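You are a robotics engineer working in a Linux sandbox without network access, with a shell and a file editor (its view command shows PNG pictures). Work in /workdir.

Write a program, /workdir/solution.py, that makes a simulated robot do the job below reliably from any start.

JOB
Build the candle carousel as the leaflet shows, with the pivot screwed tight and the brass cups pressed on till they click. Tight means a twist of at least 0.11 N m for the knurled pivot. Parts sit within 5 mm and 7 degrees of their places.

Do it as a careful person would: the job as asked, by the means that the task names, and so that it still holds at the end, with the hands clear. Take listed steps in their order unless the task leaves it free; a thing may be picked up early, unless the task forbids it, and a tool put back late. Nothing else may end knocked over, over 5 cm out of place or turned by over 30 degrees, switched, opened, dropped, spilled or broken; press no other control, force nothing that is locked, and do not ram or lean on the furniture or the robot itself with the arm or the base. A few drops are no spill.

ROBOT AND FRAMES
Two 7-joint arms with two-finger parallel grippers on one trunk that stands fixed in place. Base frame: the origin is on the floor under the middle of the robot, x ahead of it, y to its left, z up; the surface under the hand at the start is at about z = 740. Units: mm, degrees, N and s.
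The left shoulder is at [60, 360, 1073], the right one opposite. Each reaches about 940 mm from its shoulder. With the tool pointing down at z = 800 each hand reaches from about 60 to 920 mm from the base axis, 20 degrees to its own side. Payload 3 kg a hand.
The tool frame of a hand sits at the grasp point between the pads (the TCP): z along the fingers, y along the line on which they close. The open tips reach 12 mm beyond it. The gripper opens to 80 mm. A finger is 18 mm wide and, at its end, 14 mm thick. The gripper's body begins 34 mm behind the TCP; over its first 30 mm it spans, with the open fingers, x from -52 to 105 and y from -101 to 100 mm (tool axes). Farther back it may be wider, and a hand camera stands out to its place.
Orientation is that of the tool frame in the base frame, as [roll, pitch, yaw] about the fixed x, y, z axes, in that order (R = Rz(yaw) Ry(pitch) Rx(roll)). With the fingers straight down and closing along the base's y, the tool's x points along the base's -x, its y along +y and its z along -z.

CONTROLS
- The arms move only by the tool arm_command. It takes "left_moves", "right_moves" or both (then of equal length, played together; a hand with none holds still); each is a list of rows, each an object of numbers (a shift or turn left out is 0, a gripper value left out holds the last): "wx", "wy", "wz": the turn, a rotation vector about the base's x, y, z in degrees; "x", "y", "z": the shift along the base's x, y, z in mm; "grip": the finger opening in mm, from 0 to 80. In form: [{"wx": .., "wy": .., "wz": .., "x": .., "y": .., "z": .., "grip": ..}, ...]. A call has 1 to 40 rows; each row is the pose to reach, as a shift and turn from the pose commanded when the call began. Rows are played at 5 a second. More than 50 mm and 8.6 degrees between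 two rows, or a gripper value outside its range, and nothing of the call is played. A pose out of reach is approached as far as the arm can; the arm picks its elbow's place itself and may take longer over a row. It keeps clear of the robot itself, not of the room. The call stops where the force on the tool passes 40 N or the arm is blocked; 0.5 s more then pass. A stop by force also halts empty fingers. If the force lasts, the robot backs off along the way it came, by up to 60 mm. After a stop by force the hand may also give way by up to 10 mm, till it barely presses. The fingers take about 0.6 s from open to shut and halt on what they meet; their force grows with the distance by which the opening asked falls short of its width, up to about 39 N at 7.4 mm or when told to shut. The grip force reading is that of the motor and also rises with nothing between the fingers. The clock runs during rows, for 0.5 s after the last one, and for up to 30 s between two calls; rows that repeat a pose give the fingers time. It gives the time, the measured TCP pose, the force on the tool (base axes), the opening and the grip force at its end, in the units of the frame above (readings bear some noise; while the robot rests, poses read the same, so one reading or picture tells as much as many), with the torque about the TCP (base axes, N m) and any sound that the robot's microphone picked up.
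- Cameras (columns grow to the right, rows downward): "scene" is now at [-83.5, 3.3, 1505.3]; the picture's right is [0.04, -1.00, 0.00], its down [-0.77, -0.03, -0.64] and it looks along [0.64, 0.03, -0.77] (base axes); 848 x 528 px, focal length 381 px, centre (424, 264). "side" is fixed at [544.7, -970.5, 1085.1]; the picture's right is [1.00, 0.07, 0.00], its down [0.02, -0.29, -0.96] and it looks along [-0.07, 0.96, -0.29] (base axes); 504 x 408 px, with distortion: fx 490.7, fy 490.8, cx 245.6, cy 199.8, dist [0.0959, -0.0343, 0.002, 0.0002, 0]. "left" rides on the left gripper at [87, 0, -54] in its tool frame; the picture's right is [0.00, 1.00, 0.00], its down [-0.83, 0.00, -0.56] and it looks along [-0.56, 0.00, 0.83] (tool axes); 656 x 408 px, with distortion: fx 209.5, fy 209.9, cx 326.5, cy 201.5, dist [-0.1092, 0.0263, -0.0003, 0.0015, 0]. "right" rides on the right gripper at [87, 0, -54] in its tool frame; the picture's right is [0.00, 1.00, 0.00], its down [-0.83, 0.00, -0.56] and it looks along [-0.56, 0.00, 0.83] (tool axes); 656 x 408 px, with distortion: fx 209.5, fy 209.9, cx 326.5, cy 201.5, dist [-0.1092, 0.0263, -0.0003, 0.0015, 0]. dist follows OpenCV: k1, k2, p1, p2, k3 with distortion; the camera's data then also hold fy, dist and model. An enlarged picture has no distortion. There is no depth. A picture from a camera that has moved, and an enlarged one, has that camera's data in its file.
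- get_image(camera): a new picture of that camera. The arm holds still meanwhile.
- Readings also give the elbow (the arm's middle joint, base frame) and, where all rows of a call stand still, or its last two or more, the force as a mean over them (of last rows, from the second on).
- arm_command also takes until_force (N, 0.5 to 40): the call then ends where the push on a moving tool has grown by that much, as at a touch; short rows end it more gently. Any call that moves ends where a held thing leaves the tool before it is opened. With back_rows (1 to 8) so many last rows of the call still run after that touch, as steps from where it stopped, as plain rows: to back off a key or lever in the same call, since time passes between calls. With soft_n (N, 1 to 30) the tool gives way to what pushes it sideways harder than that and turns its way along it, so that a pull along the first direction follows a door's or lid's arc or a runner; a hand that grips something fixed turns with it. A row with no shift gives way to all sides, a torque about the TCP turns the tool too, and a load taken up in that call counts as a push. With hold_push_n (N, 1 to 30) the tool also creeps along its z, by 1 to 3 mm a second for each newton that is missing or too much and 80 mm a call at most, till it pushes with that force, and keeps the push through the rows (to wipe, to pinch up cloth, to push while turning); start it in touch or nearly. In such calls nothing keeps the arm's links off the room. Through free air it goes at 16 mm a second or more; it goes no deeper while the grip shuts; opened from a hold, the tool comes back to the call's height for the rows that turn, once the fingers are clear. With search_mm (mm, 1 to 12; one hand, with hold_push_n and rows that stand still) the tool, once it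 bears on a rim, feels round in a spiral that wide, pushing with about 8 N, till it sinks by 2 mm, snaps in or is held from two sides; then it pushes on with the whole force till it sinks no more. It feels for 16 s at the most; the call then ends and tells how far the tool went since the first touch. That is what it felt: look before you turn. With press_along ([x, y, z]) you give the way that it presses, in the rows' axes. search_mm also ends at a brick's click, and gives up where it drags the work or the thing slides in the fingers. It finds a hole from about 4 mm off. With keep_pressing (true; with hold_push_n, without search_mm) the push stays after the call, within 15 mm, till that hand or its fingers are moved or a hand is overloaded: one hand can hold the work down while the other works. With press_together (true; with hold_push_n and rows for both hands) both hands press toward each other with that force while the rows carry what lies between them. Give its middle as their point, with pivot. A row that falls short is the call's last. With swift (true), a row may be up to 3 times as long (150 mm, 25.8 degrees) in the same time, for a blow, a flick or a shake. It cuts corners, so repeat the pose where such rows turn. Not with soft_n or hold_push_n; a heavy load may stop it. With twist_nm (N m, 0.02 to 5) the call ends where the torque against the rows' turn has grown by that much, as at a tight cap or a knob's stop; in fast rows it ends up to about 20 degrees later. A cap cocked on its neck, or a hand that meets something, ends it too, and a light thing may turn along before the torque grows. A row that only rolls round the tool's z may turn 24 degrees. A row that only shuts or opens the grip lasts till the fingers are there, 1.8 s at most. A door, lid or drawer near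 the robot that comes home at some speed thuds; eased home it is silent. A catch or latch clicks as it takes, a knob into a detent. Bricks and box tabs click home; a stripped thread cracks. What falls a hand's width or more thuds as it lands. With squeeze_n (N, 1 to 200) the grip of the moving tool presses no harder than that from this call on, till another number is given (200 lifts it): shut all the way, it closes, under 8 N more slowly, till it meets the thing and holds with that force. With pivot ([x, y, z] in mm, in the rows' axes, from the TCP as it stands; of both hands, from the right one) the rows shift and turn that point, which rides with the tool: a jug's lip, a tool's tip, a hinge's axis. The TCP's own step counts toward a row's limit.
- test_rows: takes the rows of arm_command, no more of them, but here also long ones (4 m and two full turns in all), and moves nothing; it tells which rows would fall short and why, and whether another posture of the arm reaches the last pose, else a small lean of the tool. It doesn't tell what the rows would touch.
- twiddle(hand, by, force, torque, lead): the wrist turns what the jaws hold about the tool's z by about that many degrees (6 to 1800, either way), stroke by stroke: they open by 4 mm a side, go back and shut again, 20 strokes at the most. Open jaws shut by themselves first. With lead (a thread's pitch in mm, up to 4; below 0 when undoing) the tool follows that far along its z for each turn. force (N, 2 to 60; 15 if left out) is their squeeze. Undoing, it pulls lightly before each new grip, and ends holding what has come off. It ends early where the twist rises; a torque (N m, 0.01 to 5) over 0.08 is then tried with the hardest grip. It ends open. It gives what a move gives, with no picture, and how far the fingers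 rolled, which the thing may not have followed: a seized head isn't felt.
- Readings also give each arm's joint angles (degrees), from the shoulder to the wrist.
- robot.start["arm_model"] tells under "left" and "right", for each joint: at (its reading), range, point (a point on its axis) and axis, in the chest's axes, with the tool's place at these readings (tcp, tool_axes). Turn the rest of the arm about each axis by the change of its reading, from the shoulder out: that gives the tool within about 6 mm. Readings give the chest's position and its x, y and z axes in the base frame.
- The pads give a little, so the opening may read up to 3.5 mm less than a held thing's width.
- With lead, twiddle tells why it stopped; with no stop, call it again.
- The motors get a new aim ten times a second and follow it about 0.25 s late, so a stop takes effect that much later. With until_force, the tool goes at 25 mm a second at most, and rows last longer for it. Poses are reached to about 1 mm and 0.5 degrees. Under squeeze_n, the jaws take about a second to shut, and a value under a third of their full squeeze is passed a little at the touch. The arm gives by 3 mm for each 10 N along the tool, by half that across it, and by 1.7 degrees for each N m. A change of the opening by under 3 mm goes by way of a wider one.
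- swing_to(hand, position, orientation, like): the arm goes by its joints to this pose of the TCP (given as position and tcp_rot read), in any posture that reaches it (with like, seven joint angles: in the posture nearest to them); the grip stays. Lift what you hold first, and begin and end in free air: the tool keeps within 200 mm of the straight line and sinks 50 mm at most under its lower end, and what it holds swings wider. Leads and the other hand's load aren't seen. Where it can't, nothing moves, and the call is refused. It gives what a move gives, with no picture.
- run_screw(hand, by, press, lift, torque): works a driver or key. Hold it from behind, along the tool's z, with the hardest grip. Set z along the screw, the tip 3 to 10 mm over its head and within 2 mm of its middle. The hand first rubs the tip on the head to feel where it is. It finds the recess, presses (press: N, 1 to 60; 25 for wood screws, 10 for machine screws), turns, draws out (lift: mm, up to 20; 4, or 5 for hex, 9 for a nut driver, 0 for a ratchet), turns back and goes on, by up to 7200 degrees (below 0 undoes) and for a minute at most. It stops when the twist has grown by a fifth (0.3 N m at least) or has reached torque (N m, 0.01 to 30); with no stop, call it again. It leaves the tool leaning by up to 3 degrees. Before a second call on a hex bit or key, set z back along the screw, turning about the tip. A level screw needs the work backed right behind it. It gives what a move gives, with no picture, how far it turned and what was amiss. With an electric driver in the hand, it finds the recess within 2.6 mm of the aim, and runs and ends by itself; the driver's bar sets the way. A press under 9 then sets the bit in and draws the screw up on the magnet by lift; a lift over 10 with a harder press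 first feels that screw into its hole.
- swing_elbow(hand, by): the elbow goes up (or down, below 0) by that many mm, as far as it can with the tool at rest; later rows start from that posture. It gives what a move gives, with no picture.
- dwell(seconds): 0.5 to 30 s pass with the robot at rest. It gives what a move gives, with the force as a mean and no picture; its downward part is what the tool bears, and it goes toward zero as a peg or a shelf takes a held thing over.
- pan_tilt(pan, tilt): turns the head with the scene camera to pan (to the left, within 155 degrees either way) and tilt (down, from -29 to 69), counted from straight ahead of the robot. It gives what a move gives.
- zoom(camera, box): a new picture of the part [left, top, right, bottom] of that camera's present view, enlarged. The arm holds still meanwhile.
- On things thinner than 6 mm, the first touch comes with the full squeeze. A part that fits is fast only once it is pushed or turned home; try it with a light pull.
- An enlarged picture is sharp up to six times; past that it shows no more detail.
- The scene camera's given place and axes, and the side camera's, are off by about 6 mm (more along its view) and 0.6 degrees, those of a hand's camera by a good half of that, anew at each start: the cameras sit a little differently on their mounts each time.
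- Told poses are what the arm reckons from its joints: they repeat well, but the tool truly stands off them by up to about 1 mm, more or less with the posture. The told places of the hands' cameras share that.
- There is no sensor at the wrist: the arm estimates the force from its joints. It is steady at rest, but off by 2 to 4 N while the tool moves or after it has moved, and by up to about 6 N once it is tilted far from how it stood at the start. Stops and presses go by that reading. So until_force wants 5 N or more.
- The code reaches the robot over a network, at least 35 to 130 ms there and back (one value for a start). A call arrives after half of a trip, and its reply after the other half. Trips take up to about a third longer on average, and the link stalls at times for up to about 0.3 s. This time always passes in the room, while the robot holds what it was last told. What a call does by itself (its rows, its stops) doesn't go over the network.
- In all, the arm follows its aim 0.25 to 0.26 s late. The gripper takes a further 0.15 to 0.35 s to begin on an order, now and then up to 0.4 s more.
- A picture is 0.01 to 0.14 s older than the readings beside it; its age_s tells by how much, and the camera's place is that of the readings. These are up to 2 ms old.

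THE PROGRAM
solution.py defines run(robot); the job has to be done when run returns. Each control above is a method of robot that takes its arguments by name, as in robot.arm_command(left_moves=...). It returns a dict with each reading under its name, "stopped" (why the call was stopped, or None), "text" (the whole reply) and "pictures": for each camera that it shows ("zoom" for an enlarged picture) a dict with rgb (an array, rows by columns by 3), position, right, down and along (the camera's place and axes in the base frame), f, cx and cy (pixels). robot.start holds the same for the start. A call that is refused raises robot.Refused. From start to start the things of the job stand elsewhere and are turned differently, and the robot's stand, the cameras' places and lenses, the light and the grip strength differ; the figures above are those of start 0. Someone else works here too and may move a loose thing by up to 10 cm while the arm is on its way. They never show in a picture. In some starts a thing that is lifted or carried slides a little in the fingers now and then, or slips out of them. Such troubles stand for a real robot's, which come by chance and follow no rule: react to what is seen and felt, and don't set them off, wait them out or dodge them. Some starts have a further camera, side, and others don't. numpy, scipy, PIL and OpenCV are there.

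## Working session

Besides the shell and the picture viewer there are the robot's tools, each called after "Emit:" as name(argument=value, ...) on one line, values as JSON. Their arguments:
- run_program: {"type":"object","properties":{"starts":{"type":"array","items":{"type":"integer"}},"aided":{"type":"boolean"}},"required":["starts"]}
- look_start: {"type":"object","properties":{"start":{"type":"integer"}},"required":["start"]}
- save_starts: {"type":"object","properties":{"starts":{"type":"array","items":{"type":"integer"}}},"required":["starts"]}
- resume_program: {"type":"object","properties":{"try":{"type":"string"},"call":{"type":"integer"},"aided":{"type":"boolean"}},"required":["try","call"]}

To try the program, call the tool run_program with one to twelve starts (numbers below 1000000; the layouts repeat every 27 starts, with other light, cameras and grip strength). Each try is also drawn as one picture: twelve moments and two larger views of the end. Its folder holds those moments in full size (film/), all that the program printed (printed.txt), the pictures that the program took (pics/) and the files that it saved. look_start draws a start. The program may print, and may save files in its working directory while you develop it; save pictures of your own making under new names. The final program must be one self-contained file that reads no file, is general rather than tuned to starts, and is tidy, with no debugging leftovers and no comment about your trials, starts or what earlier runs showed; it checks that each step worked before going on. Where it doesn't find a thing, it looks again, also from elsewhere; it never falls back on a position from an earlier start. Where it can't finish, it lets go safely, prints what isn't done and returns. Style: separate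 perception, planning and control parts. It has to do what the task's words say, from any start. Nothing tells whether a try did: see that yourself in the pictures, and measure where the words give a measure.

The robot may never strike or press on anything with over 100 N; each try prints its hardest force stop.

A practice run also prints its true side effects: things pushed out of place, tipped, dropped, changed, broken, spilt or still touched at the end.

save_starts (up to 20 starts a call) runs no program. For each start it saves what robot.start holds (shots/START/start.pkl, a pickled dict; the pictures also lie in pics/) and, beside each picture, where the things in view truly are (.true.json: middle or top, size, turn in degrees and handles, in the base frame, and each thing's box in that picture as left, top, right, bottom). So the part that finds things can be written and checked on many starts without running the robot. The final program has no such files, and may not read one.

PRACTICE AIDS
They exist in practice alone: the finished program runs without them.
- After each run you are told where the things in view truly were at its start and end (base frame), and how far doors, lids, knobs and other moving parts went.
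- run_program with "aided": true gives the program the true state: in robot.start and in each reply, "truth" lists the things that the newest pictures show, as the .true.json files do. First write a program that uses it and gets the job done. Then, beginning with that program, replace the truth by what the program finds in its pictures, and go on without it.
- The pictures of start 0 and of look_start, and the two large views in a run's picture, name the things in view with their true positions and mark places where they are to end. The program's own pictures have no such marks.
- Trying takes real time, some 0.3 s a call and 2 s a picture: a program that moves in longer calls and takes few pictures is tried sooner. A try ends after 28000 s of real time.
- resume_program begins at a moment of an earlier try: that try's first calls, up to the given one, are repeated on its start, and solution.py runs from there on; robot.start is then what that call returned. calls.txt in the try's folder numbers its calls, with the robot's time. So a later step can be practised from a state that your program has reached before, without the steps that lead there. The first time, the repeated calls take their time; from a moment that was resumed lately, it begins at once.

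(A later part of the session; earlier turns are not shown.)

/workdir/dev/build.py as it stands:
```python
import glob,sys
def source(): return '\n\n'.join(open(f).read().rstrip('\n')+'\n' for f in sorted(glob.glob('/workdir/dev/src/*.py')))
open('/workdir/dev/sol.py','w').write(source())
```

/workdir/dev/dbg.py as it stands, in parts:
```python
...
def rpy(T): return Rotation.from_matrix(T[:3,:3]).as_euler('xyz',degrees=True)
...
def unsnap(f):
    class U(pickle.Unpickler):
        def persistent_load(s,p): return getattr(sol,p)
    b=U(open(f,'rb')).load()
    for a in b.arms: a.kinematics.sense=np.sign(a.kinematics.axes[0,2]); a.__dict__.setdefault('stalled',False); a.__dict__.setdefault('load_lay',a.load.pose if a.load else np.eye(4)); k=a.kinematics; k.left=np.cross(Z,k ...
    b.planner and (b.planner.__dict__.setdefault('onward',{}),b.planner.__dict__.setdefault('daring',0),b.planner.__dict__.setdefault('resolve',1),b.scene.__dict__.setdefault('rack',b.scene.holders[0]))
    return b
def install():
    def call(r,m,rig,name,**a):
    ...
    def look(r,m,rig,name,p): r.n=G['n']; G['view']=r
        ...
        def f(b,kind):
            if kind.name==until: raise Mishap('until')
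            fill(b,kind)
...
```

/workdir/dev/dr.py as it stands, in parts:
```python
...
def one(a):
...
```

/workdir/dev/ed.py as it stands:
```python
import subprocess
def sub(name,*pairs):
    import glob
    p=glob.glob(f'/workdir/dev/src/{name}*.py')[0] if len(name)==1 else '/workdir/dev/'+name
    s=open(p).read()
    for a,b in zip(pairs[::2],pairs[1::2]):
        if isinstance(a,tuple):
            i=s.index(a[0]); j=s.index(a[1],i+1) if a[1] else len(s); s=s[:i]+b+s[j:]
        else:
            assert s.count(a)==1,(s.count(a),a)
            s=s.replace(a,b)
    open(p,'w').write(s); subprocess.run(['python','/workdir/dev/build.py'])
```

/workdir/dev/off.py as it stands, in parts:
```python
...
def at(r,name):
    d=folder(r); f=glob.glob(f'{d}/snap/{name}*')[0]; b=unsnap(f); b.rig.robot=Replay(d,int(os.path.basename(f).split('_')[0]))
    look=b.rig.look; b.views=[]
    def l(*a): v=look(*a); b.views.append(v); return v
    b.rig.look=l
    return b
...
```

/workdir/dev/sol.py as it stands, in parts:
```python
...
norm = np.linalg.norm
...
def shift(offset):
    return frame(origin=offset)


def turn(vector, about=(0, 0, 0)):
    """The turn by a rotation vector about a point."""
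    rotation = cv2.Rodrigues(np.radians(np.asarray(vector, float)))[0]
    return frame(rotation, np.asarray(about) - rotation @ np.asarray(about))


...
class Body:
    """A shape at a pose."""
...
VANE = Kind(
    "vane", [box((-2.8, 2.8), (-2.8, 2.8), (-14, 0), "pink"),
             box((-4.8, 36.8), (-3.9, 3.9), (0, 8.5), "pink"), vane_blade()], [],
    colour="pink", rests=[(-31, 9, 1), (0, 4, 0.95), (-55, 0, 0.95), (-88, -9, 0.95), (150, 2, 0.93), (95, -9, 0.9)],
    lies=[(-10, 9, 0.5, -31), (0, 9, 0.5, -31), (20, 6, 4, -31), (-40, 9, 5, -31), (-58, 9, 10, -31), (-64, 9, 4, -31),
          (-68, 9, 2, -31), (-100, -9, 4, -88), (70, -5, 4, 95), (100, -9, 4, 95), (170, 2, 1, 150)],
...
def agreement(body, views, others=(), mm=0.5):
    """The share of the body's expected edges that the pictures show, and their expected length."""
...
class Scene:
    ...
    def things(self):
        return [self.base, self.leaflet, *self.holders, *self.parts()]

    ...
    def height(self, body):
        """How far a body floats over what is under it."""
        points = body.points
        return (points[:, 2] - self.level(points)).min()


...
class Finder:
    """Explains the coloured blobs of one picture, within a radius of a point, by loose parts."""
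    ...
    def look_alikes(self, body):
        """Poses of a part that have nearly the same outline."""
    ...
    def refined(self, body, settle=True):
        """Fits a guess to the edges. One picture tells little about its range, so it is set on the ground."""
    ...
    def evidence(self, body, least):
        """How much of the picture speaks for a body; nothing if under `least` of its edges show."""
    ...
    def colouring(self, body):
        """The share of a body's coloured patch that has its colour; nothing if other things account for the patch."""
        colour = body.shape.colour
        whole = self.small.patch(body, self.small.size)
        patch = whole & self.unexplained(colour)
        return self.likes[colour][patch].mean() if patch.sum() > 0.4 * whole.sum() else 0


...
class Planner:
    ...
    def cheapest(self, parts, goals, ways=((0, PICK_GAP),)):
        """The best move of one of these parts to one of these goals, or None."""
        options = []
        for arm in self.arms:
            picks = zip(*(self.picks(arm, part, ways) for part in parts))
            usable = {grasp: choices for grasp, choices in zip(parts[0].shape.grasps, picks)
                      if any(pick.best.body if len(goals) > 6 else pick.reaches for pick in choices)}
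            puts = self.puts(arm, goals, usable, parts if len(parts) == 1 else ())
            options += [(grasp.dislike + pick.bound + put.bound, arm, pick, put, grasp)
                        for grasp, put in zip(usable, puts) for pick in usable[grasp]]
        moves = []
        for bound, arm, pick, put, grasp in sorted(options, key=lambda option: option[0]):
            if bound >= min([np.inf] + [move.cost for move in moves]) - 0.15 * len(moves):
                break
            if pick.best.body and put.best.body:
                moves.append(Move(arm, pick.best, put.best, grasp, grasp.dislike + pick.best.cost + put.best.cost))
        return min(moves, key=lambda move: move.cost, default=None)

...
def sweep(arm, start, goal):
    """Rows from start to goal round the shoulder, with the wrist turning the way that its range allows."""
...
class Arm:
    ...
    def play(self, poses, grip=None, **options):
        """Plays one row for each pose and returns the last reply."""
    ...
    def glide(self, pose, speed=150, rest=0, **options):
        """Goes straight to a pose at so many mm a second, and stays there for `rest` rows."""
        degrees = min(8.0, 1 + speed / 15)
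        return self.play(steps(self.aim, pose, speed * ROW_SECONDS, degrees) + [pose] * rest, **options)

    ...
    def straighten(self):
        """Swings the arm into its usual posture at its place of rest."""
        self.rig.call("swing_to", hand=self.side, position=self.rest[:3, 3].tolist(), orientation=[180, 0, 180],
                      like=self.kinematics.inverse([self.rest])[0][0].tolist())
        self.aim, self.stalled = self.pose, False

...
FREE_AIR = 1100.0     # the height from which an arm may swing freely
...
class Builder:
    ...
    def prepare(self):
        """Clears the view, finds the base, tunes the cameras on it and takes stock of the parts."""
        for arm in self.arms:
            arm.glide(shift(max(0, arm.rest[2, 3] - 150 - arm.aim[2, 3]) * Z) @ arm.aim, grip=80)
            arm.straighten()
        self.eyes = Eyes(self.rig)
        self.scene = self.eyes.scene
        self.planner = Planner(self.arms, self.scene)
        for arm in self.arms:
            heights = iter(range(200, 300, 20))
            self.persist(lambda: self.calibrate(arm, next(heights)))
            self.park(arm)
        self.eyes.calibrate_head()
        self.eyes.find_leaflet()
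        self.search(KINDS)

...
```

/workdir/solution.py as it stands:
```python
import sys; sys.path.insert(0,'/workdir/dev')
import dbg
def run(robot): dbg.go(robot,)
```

```bash
cd /workdir/dev; cat > e1.py <<'F'
from ed import sub
sub('dbg.py',"    return b\ndef install","""    if b.scene and not hasattr(b.scene.base,'riders'):
        for s in [b.scene.base,*b.scene.seats]: s.riders=[r for r in b.scene.seats if r.holder is s]
    return b
def install""")
sub('i',('''        for arm in self.arms:
            arm.glide(shift(max(0, arm.rest''','''        self.eyes = Eyes'''),'''        for arm in self.arms:
            with contextlib.suppress(Mishap):
                arm.glide(shift(max(0, FREE_AIR - arm.aim[2, 3]) * Z) @ arm.aim, grip=80)
            try:
                arm.straighten()
            except Mishap:
                arm.play(sweep(arm, arm.aim, arm.rest))
''')
F
python e1.py; cat > t17.py <<'F'
from off import *
b=at('028_start5','693_inspect'); c=np.r_[b.eyes.args[1][:2],749]; v=b.rig.look(b.eyes.args[0],c[None]); sc=b.scene; sc.loose=[p for p in sc.loose if norm(p.centre-c)>60]; f=Finder(sc,v,c,75)
p=Body(VANE,shift((494.6,-79.9,762.7))@turn(88*Z)@turn(9*Y)@turn(152*X)@shift(-VANE.centre)); ims=[]
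for q in (f.refined(p,False),f.refined(p),f.refined(f.look_alikes(p)[0]),f.refined(f.look_alikes(p)[0],False)): print(rpy(q.pose),q.centre,sc.height(q),agreement(q,[v],sc.things()),f.colouring(q),f.evidence(q,.5))
F
python t17.py; timeout 560 python dr.py 6 VANE,150,2 CUP,180,0 TURNTABLE,108,0
```

```text
[152.5   9.1  88.1] [494.6 -79.9 762.7] 1.64485509859594 (np.float64(0.8518083887080729), np.float64(262.43669001541)) 0.9353615 6.36691433773671
[152.5   9.1  88.1] [494.6 -79.9 762.7] 1.64485509859594 (np.float64(0.8518083887080729), np.float64(262.43669001541)) 0.9353615 6.36691433773671
[-27.1   9.   88. ] [497.8 -80.9 756.5] 0.29429637956775423 (np.float64(0.95260663507109), np.float64(255.93438055796128)) 0.95215476 8.417593537623919
[-27.1   9.   88. ] [497.8 -80.9 756.5] 0.3039054507912624 (np.float64(0.9526066350710901), np.float64(255.92254587939956)) 0.95215476 8.417398916125203
VANE,150,2
```

```bash
cd /workdir/dev; cat > t17.py <<'F'
from dr import *
import cProfile,pstats,signal
def h(*a): raise KeyboardInterrupt
signal.signal(signal.SIGALRM,h); signal.alarm(100)
pr=cProfile.Profile(); pr.enable()
try: print(one((0,'VANE',150,2)))
except KeyboardInterrupt: pass
pr.disable(); pstats.Stats(pr).sort_stats('cumtime').print_stats(16)
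F
python t17.py | grep -E 'sol.py|\(np|\(' | sed 's#/workdir/dev/##' | cut -c1-130
```

```text
         20083122 function calls (19528252 primitive calls) in 99.931 seconds
   ncalls  tottime  percall  cumtime  percall filename:lineno(function)
        1    0.000    0.000  100.000  100.000 dr.py:4(one)
        1    0.000    0.000   99.995   99.995 sol.py:1362(next_move)
        1    0.006    0.006   99.535   99.535 sol.py:1399(relays)
       89    0.136    0.002   99.520    1.118 sol.py:1340(cheapest)
       88    0.112    0.001   99.181    1.127 sol.py:1388(best_spin)
     6946    0.132    0.000   69.022    0.010 sol.py:1219(best)
     9890    0.381    0.000   68.865    0.007 sol.py:1292(crowding)
     9890    0.302    0.000   67.852    0.007 sol.py:1262(crowding)
   116976    2.927    0.000   67.550    0.001 sol.py:1248(clearances)
   112912   20.792    0.000   45.227    0.000 sol.py:226(clearance)
      356    0.024    0.000   27.166    0.076 sol.py:1344(<genexpr>)
      178    6.211    0.035   27.142    0.152 sol.py:1299(picks)
   601658   19.654    0.000   19.836    0.000 sol.py:60(moved)
      356    0.076    0.000   11.836    0.033 sol.py:1288(choices)
   595972    3.517    0.000   11.685    0.000 sol.py:40(turn)
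```

```bash
cd /workdir/dev; cat > e1.py <<'F'
from ed import sub
sub('f','''                if key not in self.onward:
''','''                if key not in self.onward and (kind is not VANE or abs(settled) < 45):
''','min(self.onward[key], 15','min(self.onward.get(key, np.inf), 15',
'''                for roll in (0, 11, -11, 22, -22, 33, -33, 44, -44) if kind is VANE and grasp.firm else [0] * (not skew):''',
'''                for roll in ROLLS if kind is VANE and grasp.firm else [0] * (not skew):''',
'(turn(roll * X, VANE_AXIS) @ grasp.hold)','(ROLLS[roll] @ grasp.hold)',
'''wider than the part
''','''wider than the part
ROLLS = {roll: turn(roll * X, VANE_AXIS) for roll in range(-44, 45, 11)}
''')
F
python e1.py; timeout 570 python -u dr.py 6 CUP,180,0 TURNTABLE,108,0 VANE,150,2
```

```text
CUP,180,0
   23 [-102. -276.] w45>90c11 seat2 3s
   15 [-136.  -59.] w45>90c12 seat2 2s
   23 [-96. 188.] w45>90c12 seat2 3s
   22 [-146.  -41.] w45>90c12 seat2 3s
   21 [ -82. -166.] w45>90c12 seat2 2s
   19 [  -8. -159.] w45>90c11 seat2 3s
TURNTABLE,108,0
   23 [  35. -298.] seat6 1s
   15 [-105.  150.] seat8 1s
   23 [-96. 188.] seat7 1s
   22 [-112.  180.] seat7 1s
   21 [ -82. -166.] seat7 1s
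   19 [-157.  -69.] seat7 1s
VANE,150,2
   23 [-102. -276.] w6>100c44 w8>100c41 w8>100c42 w8>100c41 w8>100c42 w8>100c42 98s
   15 [  69. -213.] w6>100c44 w8>100c42 w8>100c42 w8>100c42 w8>100c42 w8>100c42 81s
   23 [-96. 188.] w6>100c44 w8>100c43 w8>100c42 w8>100c42 w8>100c41 w8>100c42 102s
   22 [-112.  180.] w6>100c44 w8>100c42 w8>100c42 w8>100c42 w8>100c42 w8>100c42 89s
   21 [-127.  222.] w6>100c44 w8>100c43 w8>100c43 w8>100c42 w8>100c43 w8>100c42 101s
   19 [-157.  -69.] w6>100c45 w8>100c43 w8>100c42 w8>100c42 w8>100c42 w8>100c42 104s
```

```bash
cd /workdir/dev; cat > e1.py <<'F'
from ed import sub
sub('b',('''    lies=[(-10, 9, 0.5, -31)''','''    repeat=360'''),'''    lies=[(-10, 9, 0.5, -31), (0, 9, 0.5, -31), (-40, 9, 5, -31), (-58, 9, 10, -31), (-64, 9, 4, -31), (-68, 9, 2, -31),
          (20, 6, 4, -31), (20, 0, 36, -31), (12, 0, 45, -31), (-100, -9, 4, -88), (100, -9, 4, 95), (170, 2, 1, 150)],
''')
F
python e1.py; timeout 570 python -u dr.py 4 VANE,95,-9 PIVOT,95,0 TEALIGHT,90,0 CACTUS,94,0 HUB,180,0 CUP,78,0
```

```text
VANE,95,-9
   23 [-102. -276.] w6>20c23 seat3 20s
   15 [  69. -213.] w6>20c23 seat4 16s
   23 [-96. 188.] w8>100c43 w8>100c42 w8>100c42 w6>20c24 seat3 60s
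   22 [-112.  180.] w6>20c24 seat4 14s
PIVOT,95,0
   23 [-102. -276.] seat5 1s
   15 [-136.  -59.] seat6 13s
   23 [-96. 188.] seat7 24s
   22 [-112.  180.] seat8 18s
TEALIGHT,90,0
   23 [-102. -276.] seat4 0s
   15 [  69. -213.] seat4 0s
   23 [-96. 188.] w38>30c8 seat2 14s
   22 [-112.  180.] w38>30c9 seat2 12s
CACTUS,94,0
   23 [-102. -276.] seat4 0s
   15 [-136.  -59.] w16>94c10 w16>94c10 w16>94c9 w16>94c10 w16>94c9 w16>94c10 50s
   23 [-96. 188.] seat4 0s
   22 [-112.  180.] NONE NONE seat10 27s
HUB,180,0
   23 [-102. -276.] seat2 0s
   15 [-136.  -59.] seat2 0s
   23 [-96. 188.] seat2 0s
   22 [-112.  180.] seat2 0s
CUP,78,0
   23 [-102. -276.] seat3 0s
   15 [  69. -213.] seat3 0s
   23 [-96. 188.] seat3 0s
   22 [-146.  -41.] seat4 0s
```

```bash
cd /workdir/dev; ls; wc -l src/*.py; cat go.sh; cat ed.py; cat dr.py
```

```text
__pycache__
build.py
cal.pkl
dbg.py
dr.py
dv.py
e1.py
ed.py
ex.py
flake.py
go.sh
hd.py
jj.py
jt.py
ld.py
lg.sh
m.py
off.py
pl.py
pv.py
rect.py
sh.py
snap
sol.py
src
src_v0
sv.py
t1.py
t10.py
t11.py
t12.py
t13.py
t14.py
t15.py
t16.py
t17.py
t2.py
t3.py
t4.py
t5.py
t6.py
t7.py
t8.py
t9.py
tl.sh
tr.py
why.py
xlib.py
   234 src/a_geom.py
   195 src/b_kit.py
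   293 src/c_vision.py
   334 src/d_scene.py
    85 src/e_kin.py
   342 src/f_plan.py
   152 src/g_ctrl.py
   217 src/h_eyes.py
   442 src/i_job.py
  2294 total
cat > /workdir/solution.py <<F
import sys; sys.path.insert(0,'/workdir/dev')
import dbg
def run(robot): dbg.go(robot,$1)
F
import subprocess
def sub(name,*pairs):
    import glob
    p=glob.glob(f'/workdir/dev/src/{name}*.py')[0] if len(name)==1 else '/workdir/dev/'+name
    s=open(p).read()
    for a,b in zip(pairs[::2],pairs[1::2]):
        if isinstance(a,tuple):
            i=s.index(a[0]); j=s.index(a[1],i+1) if a[1] else len(s); s=s[:i]+b+s[j:]
        else:
            assert s.count(a)==1,(s.count(a),a)
            s=s.replace(a,b)
    open(p,'w').write(s); subprocess.run(['python','/workdir/dev/build.py'])
"""planner dry run for dropped parts: dr.py kind roll pitch"""
from off import *
from multiprocessing import Pool
def one(a):
    seed,name,roll,pitch=a; rng=np.random.default_rng(seed); st=rng.choice([1,2,3,4,5,7,11,15,17,18,19,21,22,23,25,26])
    b=unsnap(f'snap/{st}_scene.pkl'); sc,pl=b.scene,b.planner; kind=getattr(sol,name); order=(PIVOT,CUP,TEALIGHT,TURNTABLE,CACTUS,HUB,VANE); t0=time.time()
    for k in order[:order.index(kind)+1]:
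        for s in sc.seats_of(k): s.filled=True
        sc.loose=[p for p in sc.loose if p.shape is not k]
    for s in sc.seats_of(kind)[::3]: s.filled=False
    def lie(c,yaw,roll,pitch):
        q=Body(kind,shift(c)@turn(yaw*Z)@turn(pitch*Y)@turn(roll*X)@shift(-kind.centre)); q.pose=shift(-sc.height(q)*Z)@q.pose; return q
    while 1:
        q=lie(moved(sc.origin,(rng.uniform(-170,80),rng.uniform(-300,300),0)),rng.uniform(0,360),roll,pitch); c=moved(q.pose,kind.cloud)
        if all(o.clearance(c,np.zeros(len(c)),5)>3 for o in sc.things()): break
    o=[st,(q.centre-sc.base.centre).round()[:2]]; sc.loose.append(q)
    for i in range(6):
        r=pl.next_move([q],kind)
        if not r:
            o.append('NONE'); pl.daring+=1.5
            if pl.daring>3: break
            continue
        pl.daring=0
        if isinstance(r.put.body,Seat): o.append(f'seat{r.cost:.0f}'); break
        e=rpy(r.put.body.pose); L=min(kind.lies,key=lambda l:abs(wrap(l[0]-e[0]))); o.append(f'w{r.grasp.width:.0f}>{L[0]}c{r.cost:.0f}'); sc.loose.remove(q)
        q=lie(r.put.body.centre,e[2],L[3],min(kind.rests,key=lambda x:abs(x[0]-L[3]))[1]); sc.loose.append(q)
    return *o,f'{time.time()-t0:.0f}s'
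if __name__=='__main__':
    for spec in sys.argv[2:]:
        n,r,p=spec.split(','); print(spec)
        for o in Pool(2).imap(one,[(s,n,float(r),float(p)) for s in range(int(sys.argv[1]))]): print('  ',*o)
```

```bash
cd /workdir/dev; cat src/f_plan.py
```

```text
# ======================================================================================
# Planning: grasps and routes
# ======================================================================================

HOVER = 55.0          # how far back along its fingers the hand looks before it closes in
PICK_GAP, PUT_GAP = 11.0, 7.0   # by how much the fingers open wider than the part
ROLLS = {roll: turn(roll * X, VANE_AXIS) for roll in range(-44, 45, 11)}


@functools.lru_cache(maxsize=64)
def hand_cloud(opening):
    """Points on the hand, and the distance that each has to keep."""
    solids = hand_shape(opening).solids
    spacings, margins = [4, 4, 5, 6, 6] * 2 + [12] * len(HAND_BODY), [0.5, 0.5, 2, 3, 3] * 2 + [5] * len(HAND_BODY)
    clouds = [solid.cloud(spacing) for solid, spacing in zip(solids, spacings)]
    return np.vstack(clouds), np.repeat(margins, [len(cloud) for cloud in clouds])


def likenesses(body):
    """The poses in which a part is the same as it is now."""
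    kind, pose = body.shape, body.pose
    if kind is HUB and pose[2, 2] < 0:
        pose = pose @ turn(180 * X, kind.centre)
    if kind.repeat == ROUND:
        axis = pose[:3, 2]
        pose = shift(pose[:3, 3]) @ turn(swing(Z, axis)) @ turn((abs(axis[2]) < 0.99) * heading(axis) * Z)
    return np.array([pose @ turn(yaw * Z) for yaw in range(0, 360, kind.repeat)])


def nearest_likeness(body, pose):
    """The pose in which a part is the same as it is now, and turned most like `pose`."""
    relative = inverse(body.pose) @ pose
    yaw = heading((relative[0, 0] + relative[1, 1], relative[1, 0] - relative[0, 1]))
    return body.pose @ turn((yaw if body.shape.repeat == ROUND else yaw - wrap(yaw, body.shape.repeat)) * Z)


def backed(pose, distance=HOVER):
    return pose @ shift(-distance * Z)


@dataclass(eq=False)
class Reach:
    """A pose of the tool at a part or at its goal."""
    body: Body
    pose: np.ndarray
    cost: float
    opening: float = 0.0
    joints: np.ndarray = None


@dataclass(eq=False)
class Move:
    """How one arm takes a part to a goal."""
    arm: object
    pick: Reach
    put: Reach
    grasp: Grasp
    cost: float


class Choice:
    """Reaches to choose from. Their surroundings are checked only when the best one is asked for."""

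    def __init__(self, reaches, crowding):
        self.reaches = sorted((reach for reach in reaches if reach.cost < np.inf), key=lambda reach: reach.cost)
        self.crowding = crowding
        self.bound = self.reaches[0].cost if self.reaches else np.inf

    def best(self):
        best = Reach(None, None, np.inf)
        for reach in self.reaches:
            if reach.cost > best.cost - 0.1:
                break
            cost = reach.cost + self.crowding(reach)
            if cost < best.cost:
                best = Reach(reach.body, reach.pose, cost, reach.opening)
        return best


class Planner:
    """Chooses arms, grasps and routes for what the scene holds."""
    EASY = 6.0     # the cost up to which no other way is looked for
    DETOUR = 1.0   # the cost of laying a part down on the way

    def __init__(self, arms, scene):
        self.arms, self.scene = arms, scene
        self.shunned = []   # tool poses at which something went wrong
        self.onward = {}    # the costs of moves from free spots to seats
        self.resolve = 1.0  # how much the pose is favoured that the hand is lined up for
        self.daring = 0.0   # by how much the hand may come nearer to things than its margins allow

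    def obstacles(self, arm, but=()):
        """What an arm has to keep clear of while the other one is parked."""
        other, = (other for other in self.arms if other is not arm)
        return self.scene.obstacles(but) + [Body(PILLAR, shift(other.kinematics.shoulder)), Body(hand_shape(80), other.rest)]

    def clearances(self, arm, poses, joints, opening, obstacles, enough, load=None):
        """How near the arm comes to each obstacle in these poses."""
        points, margins = hand_cloud(round(opening))
        if load:
            points = np.vstack([points, moved(load.pose, load.shape.cloud)])
            margins = np.pad(margins, (0, len(points) - len(margins)))
        forearm = arm.kinematics.forearm(joints)
        points = np.vstack([moved(pose, points) for pose in poses] + [forearm])
        margins = np.r_[np.tile(margins, len(poses)), np.full(len(forearm), Kinematics.GIRTH)]
        low, high = (points - margins[:, None]).min(0), (points + margins[:, None]).max(0)
        for body in obstacles:
            if norm(np.clip(body.centre, low, high) - body.centre) < body.shape.radius + enough:
                yield body.clearance(points, margins, enough)

    def crowding(self, arm, poses, joints, opening, obstacles):
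        """A cost for passing close by things, inf for touching one."""
        cost = 0.0
        for clearance in self.clearances(arm, poses, joints, opening, obstacles, 6.0):
            if clearance < -self.daring:
                return np.inf
            cost += (1 - clearance / 6) ** 2
        return cost

    def price(self, arm, reaches):
        """Adds the arm's strain to each reach's cost. The pose that the hand is lined up for is cheaper."""
        if not reaches:
            return
        poses = np.array([reach.pose for reach in reaches])
        joints, costs = arm.kinematics.inverse(poses)
        costs += abs(joints[:, 6] - arm.joints[6]) / 700 + (1 + poses[:, 2, 2]) ** 2 * (3 + 2 * poses[:, 2, 2])
        costs += ((poses[:, 1, 3] - arm.kinematics.shoulder[1]) / 600) ** 4

        def like(pose, mm, degrees):
            cosines = ((poses[:, :3, :3] * pose[:3, :3]).sum((1, 2)) - 0.999) / 2
            return (norm(poses[:, :3, 3] - pose[:3, 3], axis=1) < mm) & (cosines > np.cos(np.radians(degrees)))
        costs += 0.7 * (1 - self.resolve * like(backed(arm.aim, -HOVER), 30, 18))
        costs += sum(1.5 * like(pose, 15, 18) + 1.0 * like(pose, 6, 180) for pose in self.shunned)
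        for reach, angles, cost in zip(reaches, joints, costs):
            reach.joints, reach.cost = angles, reach.cost + cost

    def choices(self, arm, groups, rise, but=()):
        """A choice for each group of reaches. The hand comes along its fingers and leaves upward, or the reverse."""
        obstacles = self.obstacles(arm, but)

        def crowding(reach):
            poses = [shift(z * Z) @ reach.pose for z in rise] + [backed(reach.pose, 20)]
            poses += [shift(z * Z) @ backed(reach.pose) for z in (0, 60, 120)]
            return self.crowding(arm, poses, reach.joints[None], reach.opening, obstacles)
        self.price(arm, [reach for group in groups for reach in group])
        return [Choice(group, crowding) for group in groups]

    def picks(self, arm, part, ways):
        """For each grasp, where the hand may take the part; each of the `ways` is a skew and a gap of the fingers.

        A vane's square arm rolls straight between the pads from up to 22 degrees; from more it is likely to jam
        and has to be laid down again. Askew pads swing it round as they close.
        """
        kind, burden = part.shape, self.burden(part)
        groups = [[] for _ in kind.grasps]
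        for skew, room in ways:
            poses = turn(skew * Z, moved(part.pose, 17 * X)) @ likenesses(part)
            if skew and not (kind is VANE and self.swings_freely(part, poses[0])):
                continue
            for group, grasp in zip(groups, kind.grasps):
                opening = grasp.width + room
                for roll in ROLLS if kind is VANE and grasp.firm else [0] * (not skew):
                    cost = burden + (roll / 25) ** 2 + 3 * (abs(roll) > 22) + (skew / 25) ** 2 + 1.5 * (room != PICK_GAP)
                    group += [Reach(part, pose, cost, opening) for pose in poses @ (ROLLS[roll] @ grasp.hold)
                              if pose[2, 2] < -0.3 and abs(pose[2, 1]) < 0.5]
        return self.choices(arm, groups, (0, 25))

    def puts(self, arm, goals, grasps, but=()):
        """For each grasp, where the hand may set the part down. `goals` gives each goal's cost."""
        poses, kind = {goal: likenesses(goal) for goal in goals}, next(iter(goals)).shape
        groups = [[Reach(goal, pose, cost, grasp.width + (PUT_GAP if isinstance(goal, Seat) else PICK_GAP))
                   for goal, cost in goals.items() for pose in poses[goal] @ grasp.hold
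                   if pose[2, 2] < 0 and (grasp.firm if isinstance(goal, Seat) else abs(pose[2, 1]) < 0.6)]
                  for grasp in grasps]
        return self.choices(arm, groups, (1.5, kind.depth + 12), but)

    def swings_freely(self, part, pose):
        """Whether a lying part meets nothing on its way to another pose."""
        path = np.vstack([moved(blend(part.pose, pose, share), part.shape.cloud) for share in (0.3, 0.65, 1)]) + 3 * Z
        return all(body.clearance(path, np.zeros(len(path)), 1) > 0 for body in self.scene.obstacles([part]))

    def burden(self, part):
        """A cost for other parts that lie on this one, and a bonus if it lies in the way on the carousel."""
        cloud = moved(part.pose, part.shape.cloud)
        path = np.vstack([cloud + z * Z for z in (5, 10, 15, 20, 30)])
        covering = [other.clearance(path, np.zeros(len(path)), 1) < 0.5 for other in self.scene.loose if other is not part]
        return 3 * sum(covering) - 2 * (norm((part.centre - self.scene.base.centre)[:2]) < BASE.radius)

    def cheapest(self, parts, goals, ways=((0, PICK_GAP),)):
        """The best move of one of these parts to one of these goals, or None."""
        options = []
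        for arm in self.arms:
            picks = zip(*(self.picks(arm, part, ways) for part in parts))
            usable = {grasp: choices for grasp, choices in zip(parts[0].shape.grasps, picks)
                      if any(pick.best.body if len(goals) > 6 else pick.reaches for pick in choices)}
            puts = self.puts(arm, goals, usable, parts if len(parts) == 1 else ())
            options += [(grasp.dislike + pick.bound + put.bound, arm, pick, put, grasp)
                        for grasp, put in zip(usable, puts) for pick in usable[grasp]]
        moves = []
        for bound, arm, pick, put, grasp in sorted(options, key=lambda option: option[0]):
            if bound >= min([np.inf] + [move.cost for move in moves]) - 0.15 * len(moves):
                break
            if pick.best.body and put.best.body:
                moves.append(Move(arm, pick.best, put.best, grasp, grasp.dislike + pick.best.cost + put.best.cost))
        return min(moves, key=lambda move: move.cost, default=None)

    def seats(self, kind):
        """The free seats for a kind, each with a cost for tipping the hub."""
        return {seat: 1.5 * seat.imbalance() ** 2 - 1 * (kind is VANE) for seat in self.scene.free_seats(kind)}

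    def next_move(self, parts, due):
        """The best move to a seat, if their kind is due; else to a spot from where the part can be taken better."""
        kind = parts[0].shape
        goals = self.seats(kind) if kind is due else {}
        direct = goals and self.cheapest(parts, goals)
        if direct and direct.cost < self.EASY:
            return direct
        ways = [(0, 4.5)] + [(skew, PICK_GAP + 0.45 * abs(skew)) for skew in (0, 10, -10, 25, -25, 38, -38, 48, -48)]
        return self.cheapest(parts, {**goals, **self.relays(kind)}, ways)

    def clearing_move(self, parts):
        """A move that takes a neighbour of another kind away from parts that can't be got at, or None."""
        ranges = {other: min(norm(other.centre - part.centre) - other.shape.radius for part in parts)
                  for other in self.scene.loose if other.shape is not parts[0].shape}
        moves = (self.next_move([other], None) for other in sorted(ranges, key=ranges.get) if ranges[other] < 90)
        return next(filter(None, moves), None)

    def unloading(self, arm, on_seat):
        """Where an arm can put its load as it holds it: on a seat if that is wanted, else on a free spot; or None."""
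        kind, holds = arm.load.shape, [Grasp(inverse(arm.load.pose), arm.load_width)]
        goals = self.seats(kind) if on_seat else self.relays(kind)
        put = self.puts(arm, goals, holds)[0].best
        if put.body:
            return put
        return self.unloading(arm, False) if on_seat else None

    def best_spin(self, parts):
        """The cost of the best move to a seat, and by how much to turn the turntable before it."""
        turntable = self.scene.seats_of(TURNTABLE)[0]
        offset, options = turntable.offset, []
        for angle in (0, 120, -120) if parts[0].shape is CACTUS else (0,):
            turntable.offset = offset @ turn(angle * Z)
            move = self.cheapest(parts, self.seats(parts[0].shape))
            options.append((move.cost + abs(angle) / 120 if move else np.inf, angle))
        turntable.offset = offset
        return min(options, key=lambda option: option[0])

    def relays(self, kind):
        """Ways to lay a part down, each with a cost that takes in the move on to a free seat."""
        goals = {}

        def lying(spot, yaw, pitch, roll, height):
            body = Body(kind, shift(spot) @ turn(yaw * Z) @ turn(pitch * Y) @ turn(roll * X) @ shift(-kind.centre))
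            return Body(kind, shift((height - self.scene.height(body)) * Z) @ body.pose)
        for (cost, spot), (roll, pitch, drop, settled) in itertools.product(self.free_spots(kind), kind.lies):
            for yaw in range(0, 360, 45) if roll or pitch else (0,):
                key = kind.name, len(self.scene.free_seats(kind)), *spot.round(), settled, yaw * bool(settled)
                if key not in self.onward and (kind is not VANE or abs(settled) < 45):
                    self.onward[key] = self.best_spin([lying(spot, yaw, kind.lies[0][1], settled, 0)])[0]
                dislike = self.DETOUR + cost + drop / 5 + abs(roll - settled) / 40
                goals[lying(spot, yaw, pitch, roll, drop)] = dislike + min(self.onward.get(key, np.inf), 15 + abs(settled) / 5)
        return goals

    def free_spots(self, kind):
        """Places on the tray, within both arms' reach, where a part can be laid down; each with a cost."""
        scene, spots = self.scene, []
        for x, y in itertools.product(range(-150, 91, 30), range(-360, 361, 30)):
            spot = moved(scene.origin, (x, y, -BASE_HEIGHT))
            room = min(body.clearance(spot + np.outer((5, 15), Z), np.zeros(2), 90) for body in scene.things())
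            ranges = np.array([norm((spot - arm.kinematics.shoulder)[:2]) for arm in self.arms])
            if room > kind.half[:2].max() + 10:
                overhung = max(0, 2 - norm(spot - scene.base.centre) / 130)
                spots.append((1 - room / 90 + overhung + np.clip(abs(ranges - 520) - 220, 0, None).sum() / 40, spot))
        chosen = []
        for cost, spot in sorted(spots, key=lambda entry: entry[0]):
            if len(chosen) < 3 and all(norm(spot - other) > 80 for _, other in chosen):
                chosen.append((cost, spot))
        return chosen

    def turning(self, seat, grasps, angle):
        """An arm and a hold with which a seated part can be turned by an angle, or None."""
        options, obstacles = [], {arm: self.obstacles(arm) for arm in self.arms}
        arc = np.array([turn(share * angle * Z, seat.pose[:3, 3]) for share in np.linspace(0, 1, 6)])
        starts = [(pose @ grasp.hold, grasp.dislike) for pose in likenesses(seat) for grasp in grasps]
        for arm in self.arms:
            joints, strains = arm.kinematics.inverse(np.vstack([arc @ start for start, _ in starts]))
            options += [(dislike + strain.max(), arm, start, angles)
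                        for (start, dislike), angles, strain in zip(starts, joints.reshape(-1, 6, 7), strains.reshape(-1, 6))
                        if strain.max() < np.inf and abs(np.diff(angles, axis=0)).max() < 90]
        best, least = None, np.inf
        for cost, arm, start, angles in sorted(options, key=lambda option: option[0]):
            if cost > least - 0.5:
                break
            cost += self.crowding(arm, [*(arc @ start), backed(start)], angles, grasps[0].width + PUT_GAP, obstacles[arm])
            cost += sum(1.5 * (max(gap(start, pose)) < 20) for pose in self.shunned)
            if cost < least:
                best, least = (arm, start), cost
        return best

    def cramped(self, arm):
        """Whether the elbow may meet the wall. It swings out behind the shoulder when rows draw the hand in."""
        return self.scene.wall.clearance(arm.kinematics.shoulder[None], np.zeros(1), 300) < 300

    def needs_unwinding(self, arm, goal):
        """Whether a cramped arm has to turn its shoulder far for a goal that lies close to it."""
        joints = arm.kinematics.inverse([shift(max(0, 1000 - goal[2, 3]) * Z) @ goal])[0][0]
        return self.cramped(arm) and joints[1] < 3 and abs(arm.joints[0]) > abs(joints[0]) + 15

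    def route(self, arm, goal, opening):
        """Rows that take the hand up, round the shoulder and down to a goal, as low as is safe; or None."""
        obstacles = self.obstacles(arm) + [Body(hand_shape(80), other.pose) for other in self.arms if other is not arm]
        best, most = None, -np.inf
        for level in np.arange(min(arm.aim[2, 3], goal[2, 3]), 1290, 30):
            across = sweep(arm, *(shift(max(0, level - pose[2, 3]) * Z) @ pose for pose in (arm.aim, goal)))
            joints, strains = arm.kinematics.inverse(across)
            room = min(self.clearances(arm, across, joints, max(opening, arm.opening), obstacles, 25, arm.load), default=25)
            room -= 20 * np.isinf(strains[1:]).any()
            if room > most + 1:
                best, most = steps(arm.aim, across[0], 35, 8) + across + steps(across[-1], goal, 30, 8), room
            if room >= 25:
                break
        return best if most > -10 else None


def sweep(arm, start, goal):
    """Rows from start to goal round the shoulder, with the wrist turning the way that its range allows."""
    shoulder = arm.kinematics.shoulder
    leans, yaws = lean_and_yaw(np.array([start, goal]))
    first, last = (np.r_[lean, yaw, heading(pose[:3, 3] - shoulder), norm((pose[:3, 3] - shoulder)[:2]), pose[2, 3]]
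                   for lean, yaw, pose in zip(leans, yaws, (start, goal)))
    wrists = arm.kinematics.inverse([start, goal])[0][:, 6]
    wanted = last[4] - first[4] - arm.kinematics.sense * (wrists[1] - arm.joints[6] - wrap(wrists[0] - arm.joints[6]))
    last[3] = first[3] + wanted + wrap(last[3] - first[3] - wanted)

    def pose(values):
        yaw, bearing, radius, z = values[3:]
        place = moved(turn(bearing * Z), (radius, 0, 0)) + (*shoulder[:2], z)
        return shift(place) @ turn(values[:3]) @ turn(yaw * Z) @ DOWN
    samples = [pose(values) for values in np.linspace(first, last, 13)]
    longest = np.max([gap(a, b) for a, b in zip(samples, samples[1:])], axis=0)
    return [pose(values) for values in np.linspace(first, last, int(12 * (longest / (42, 8)).max()) + 2)]
```

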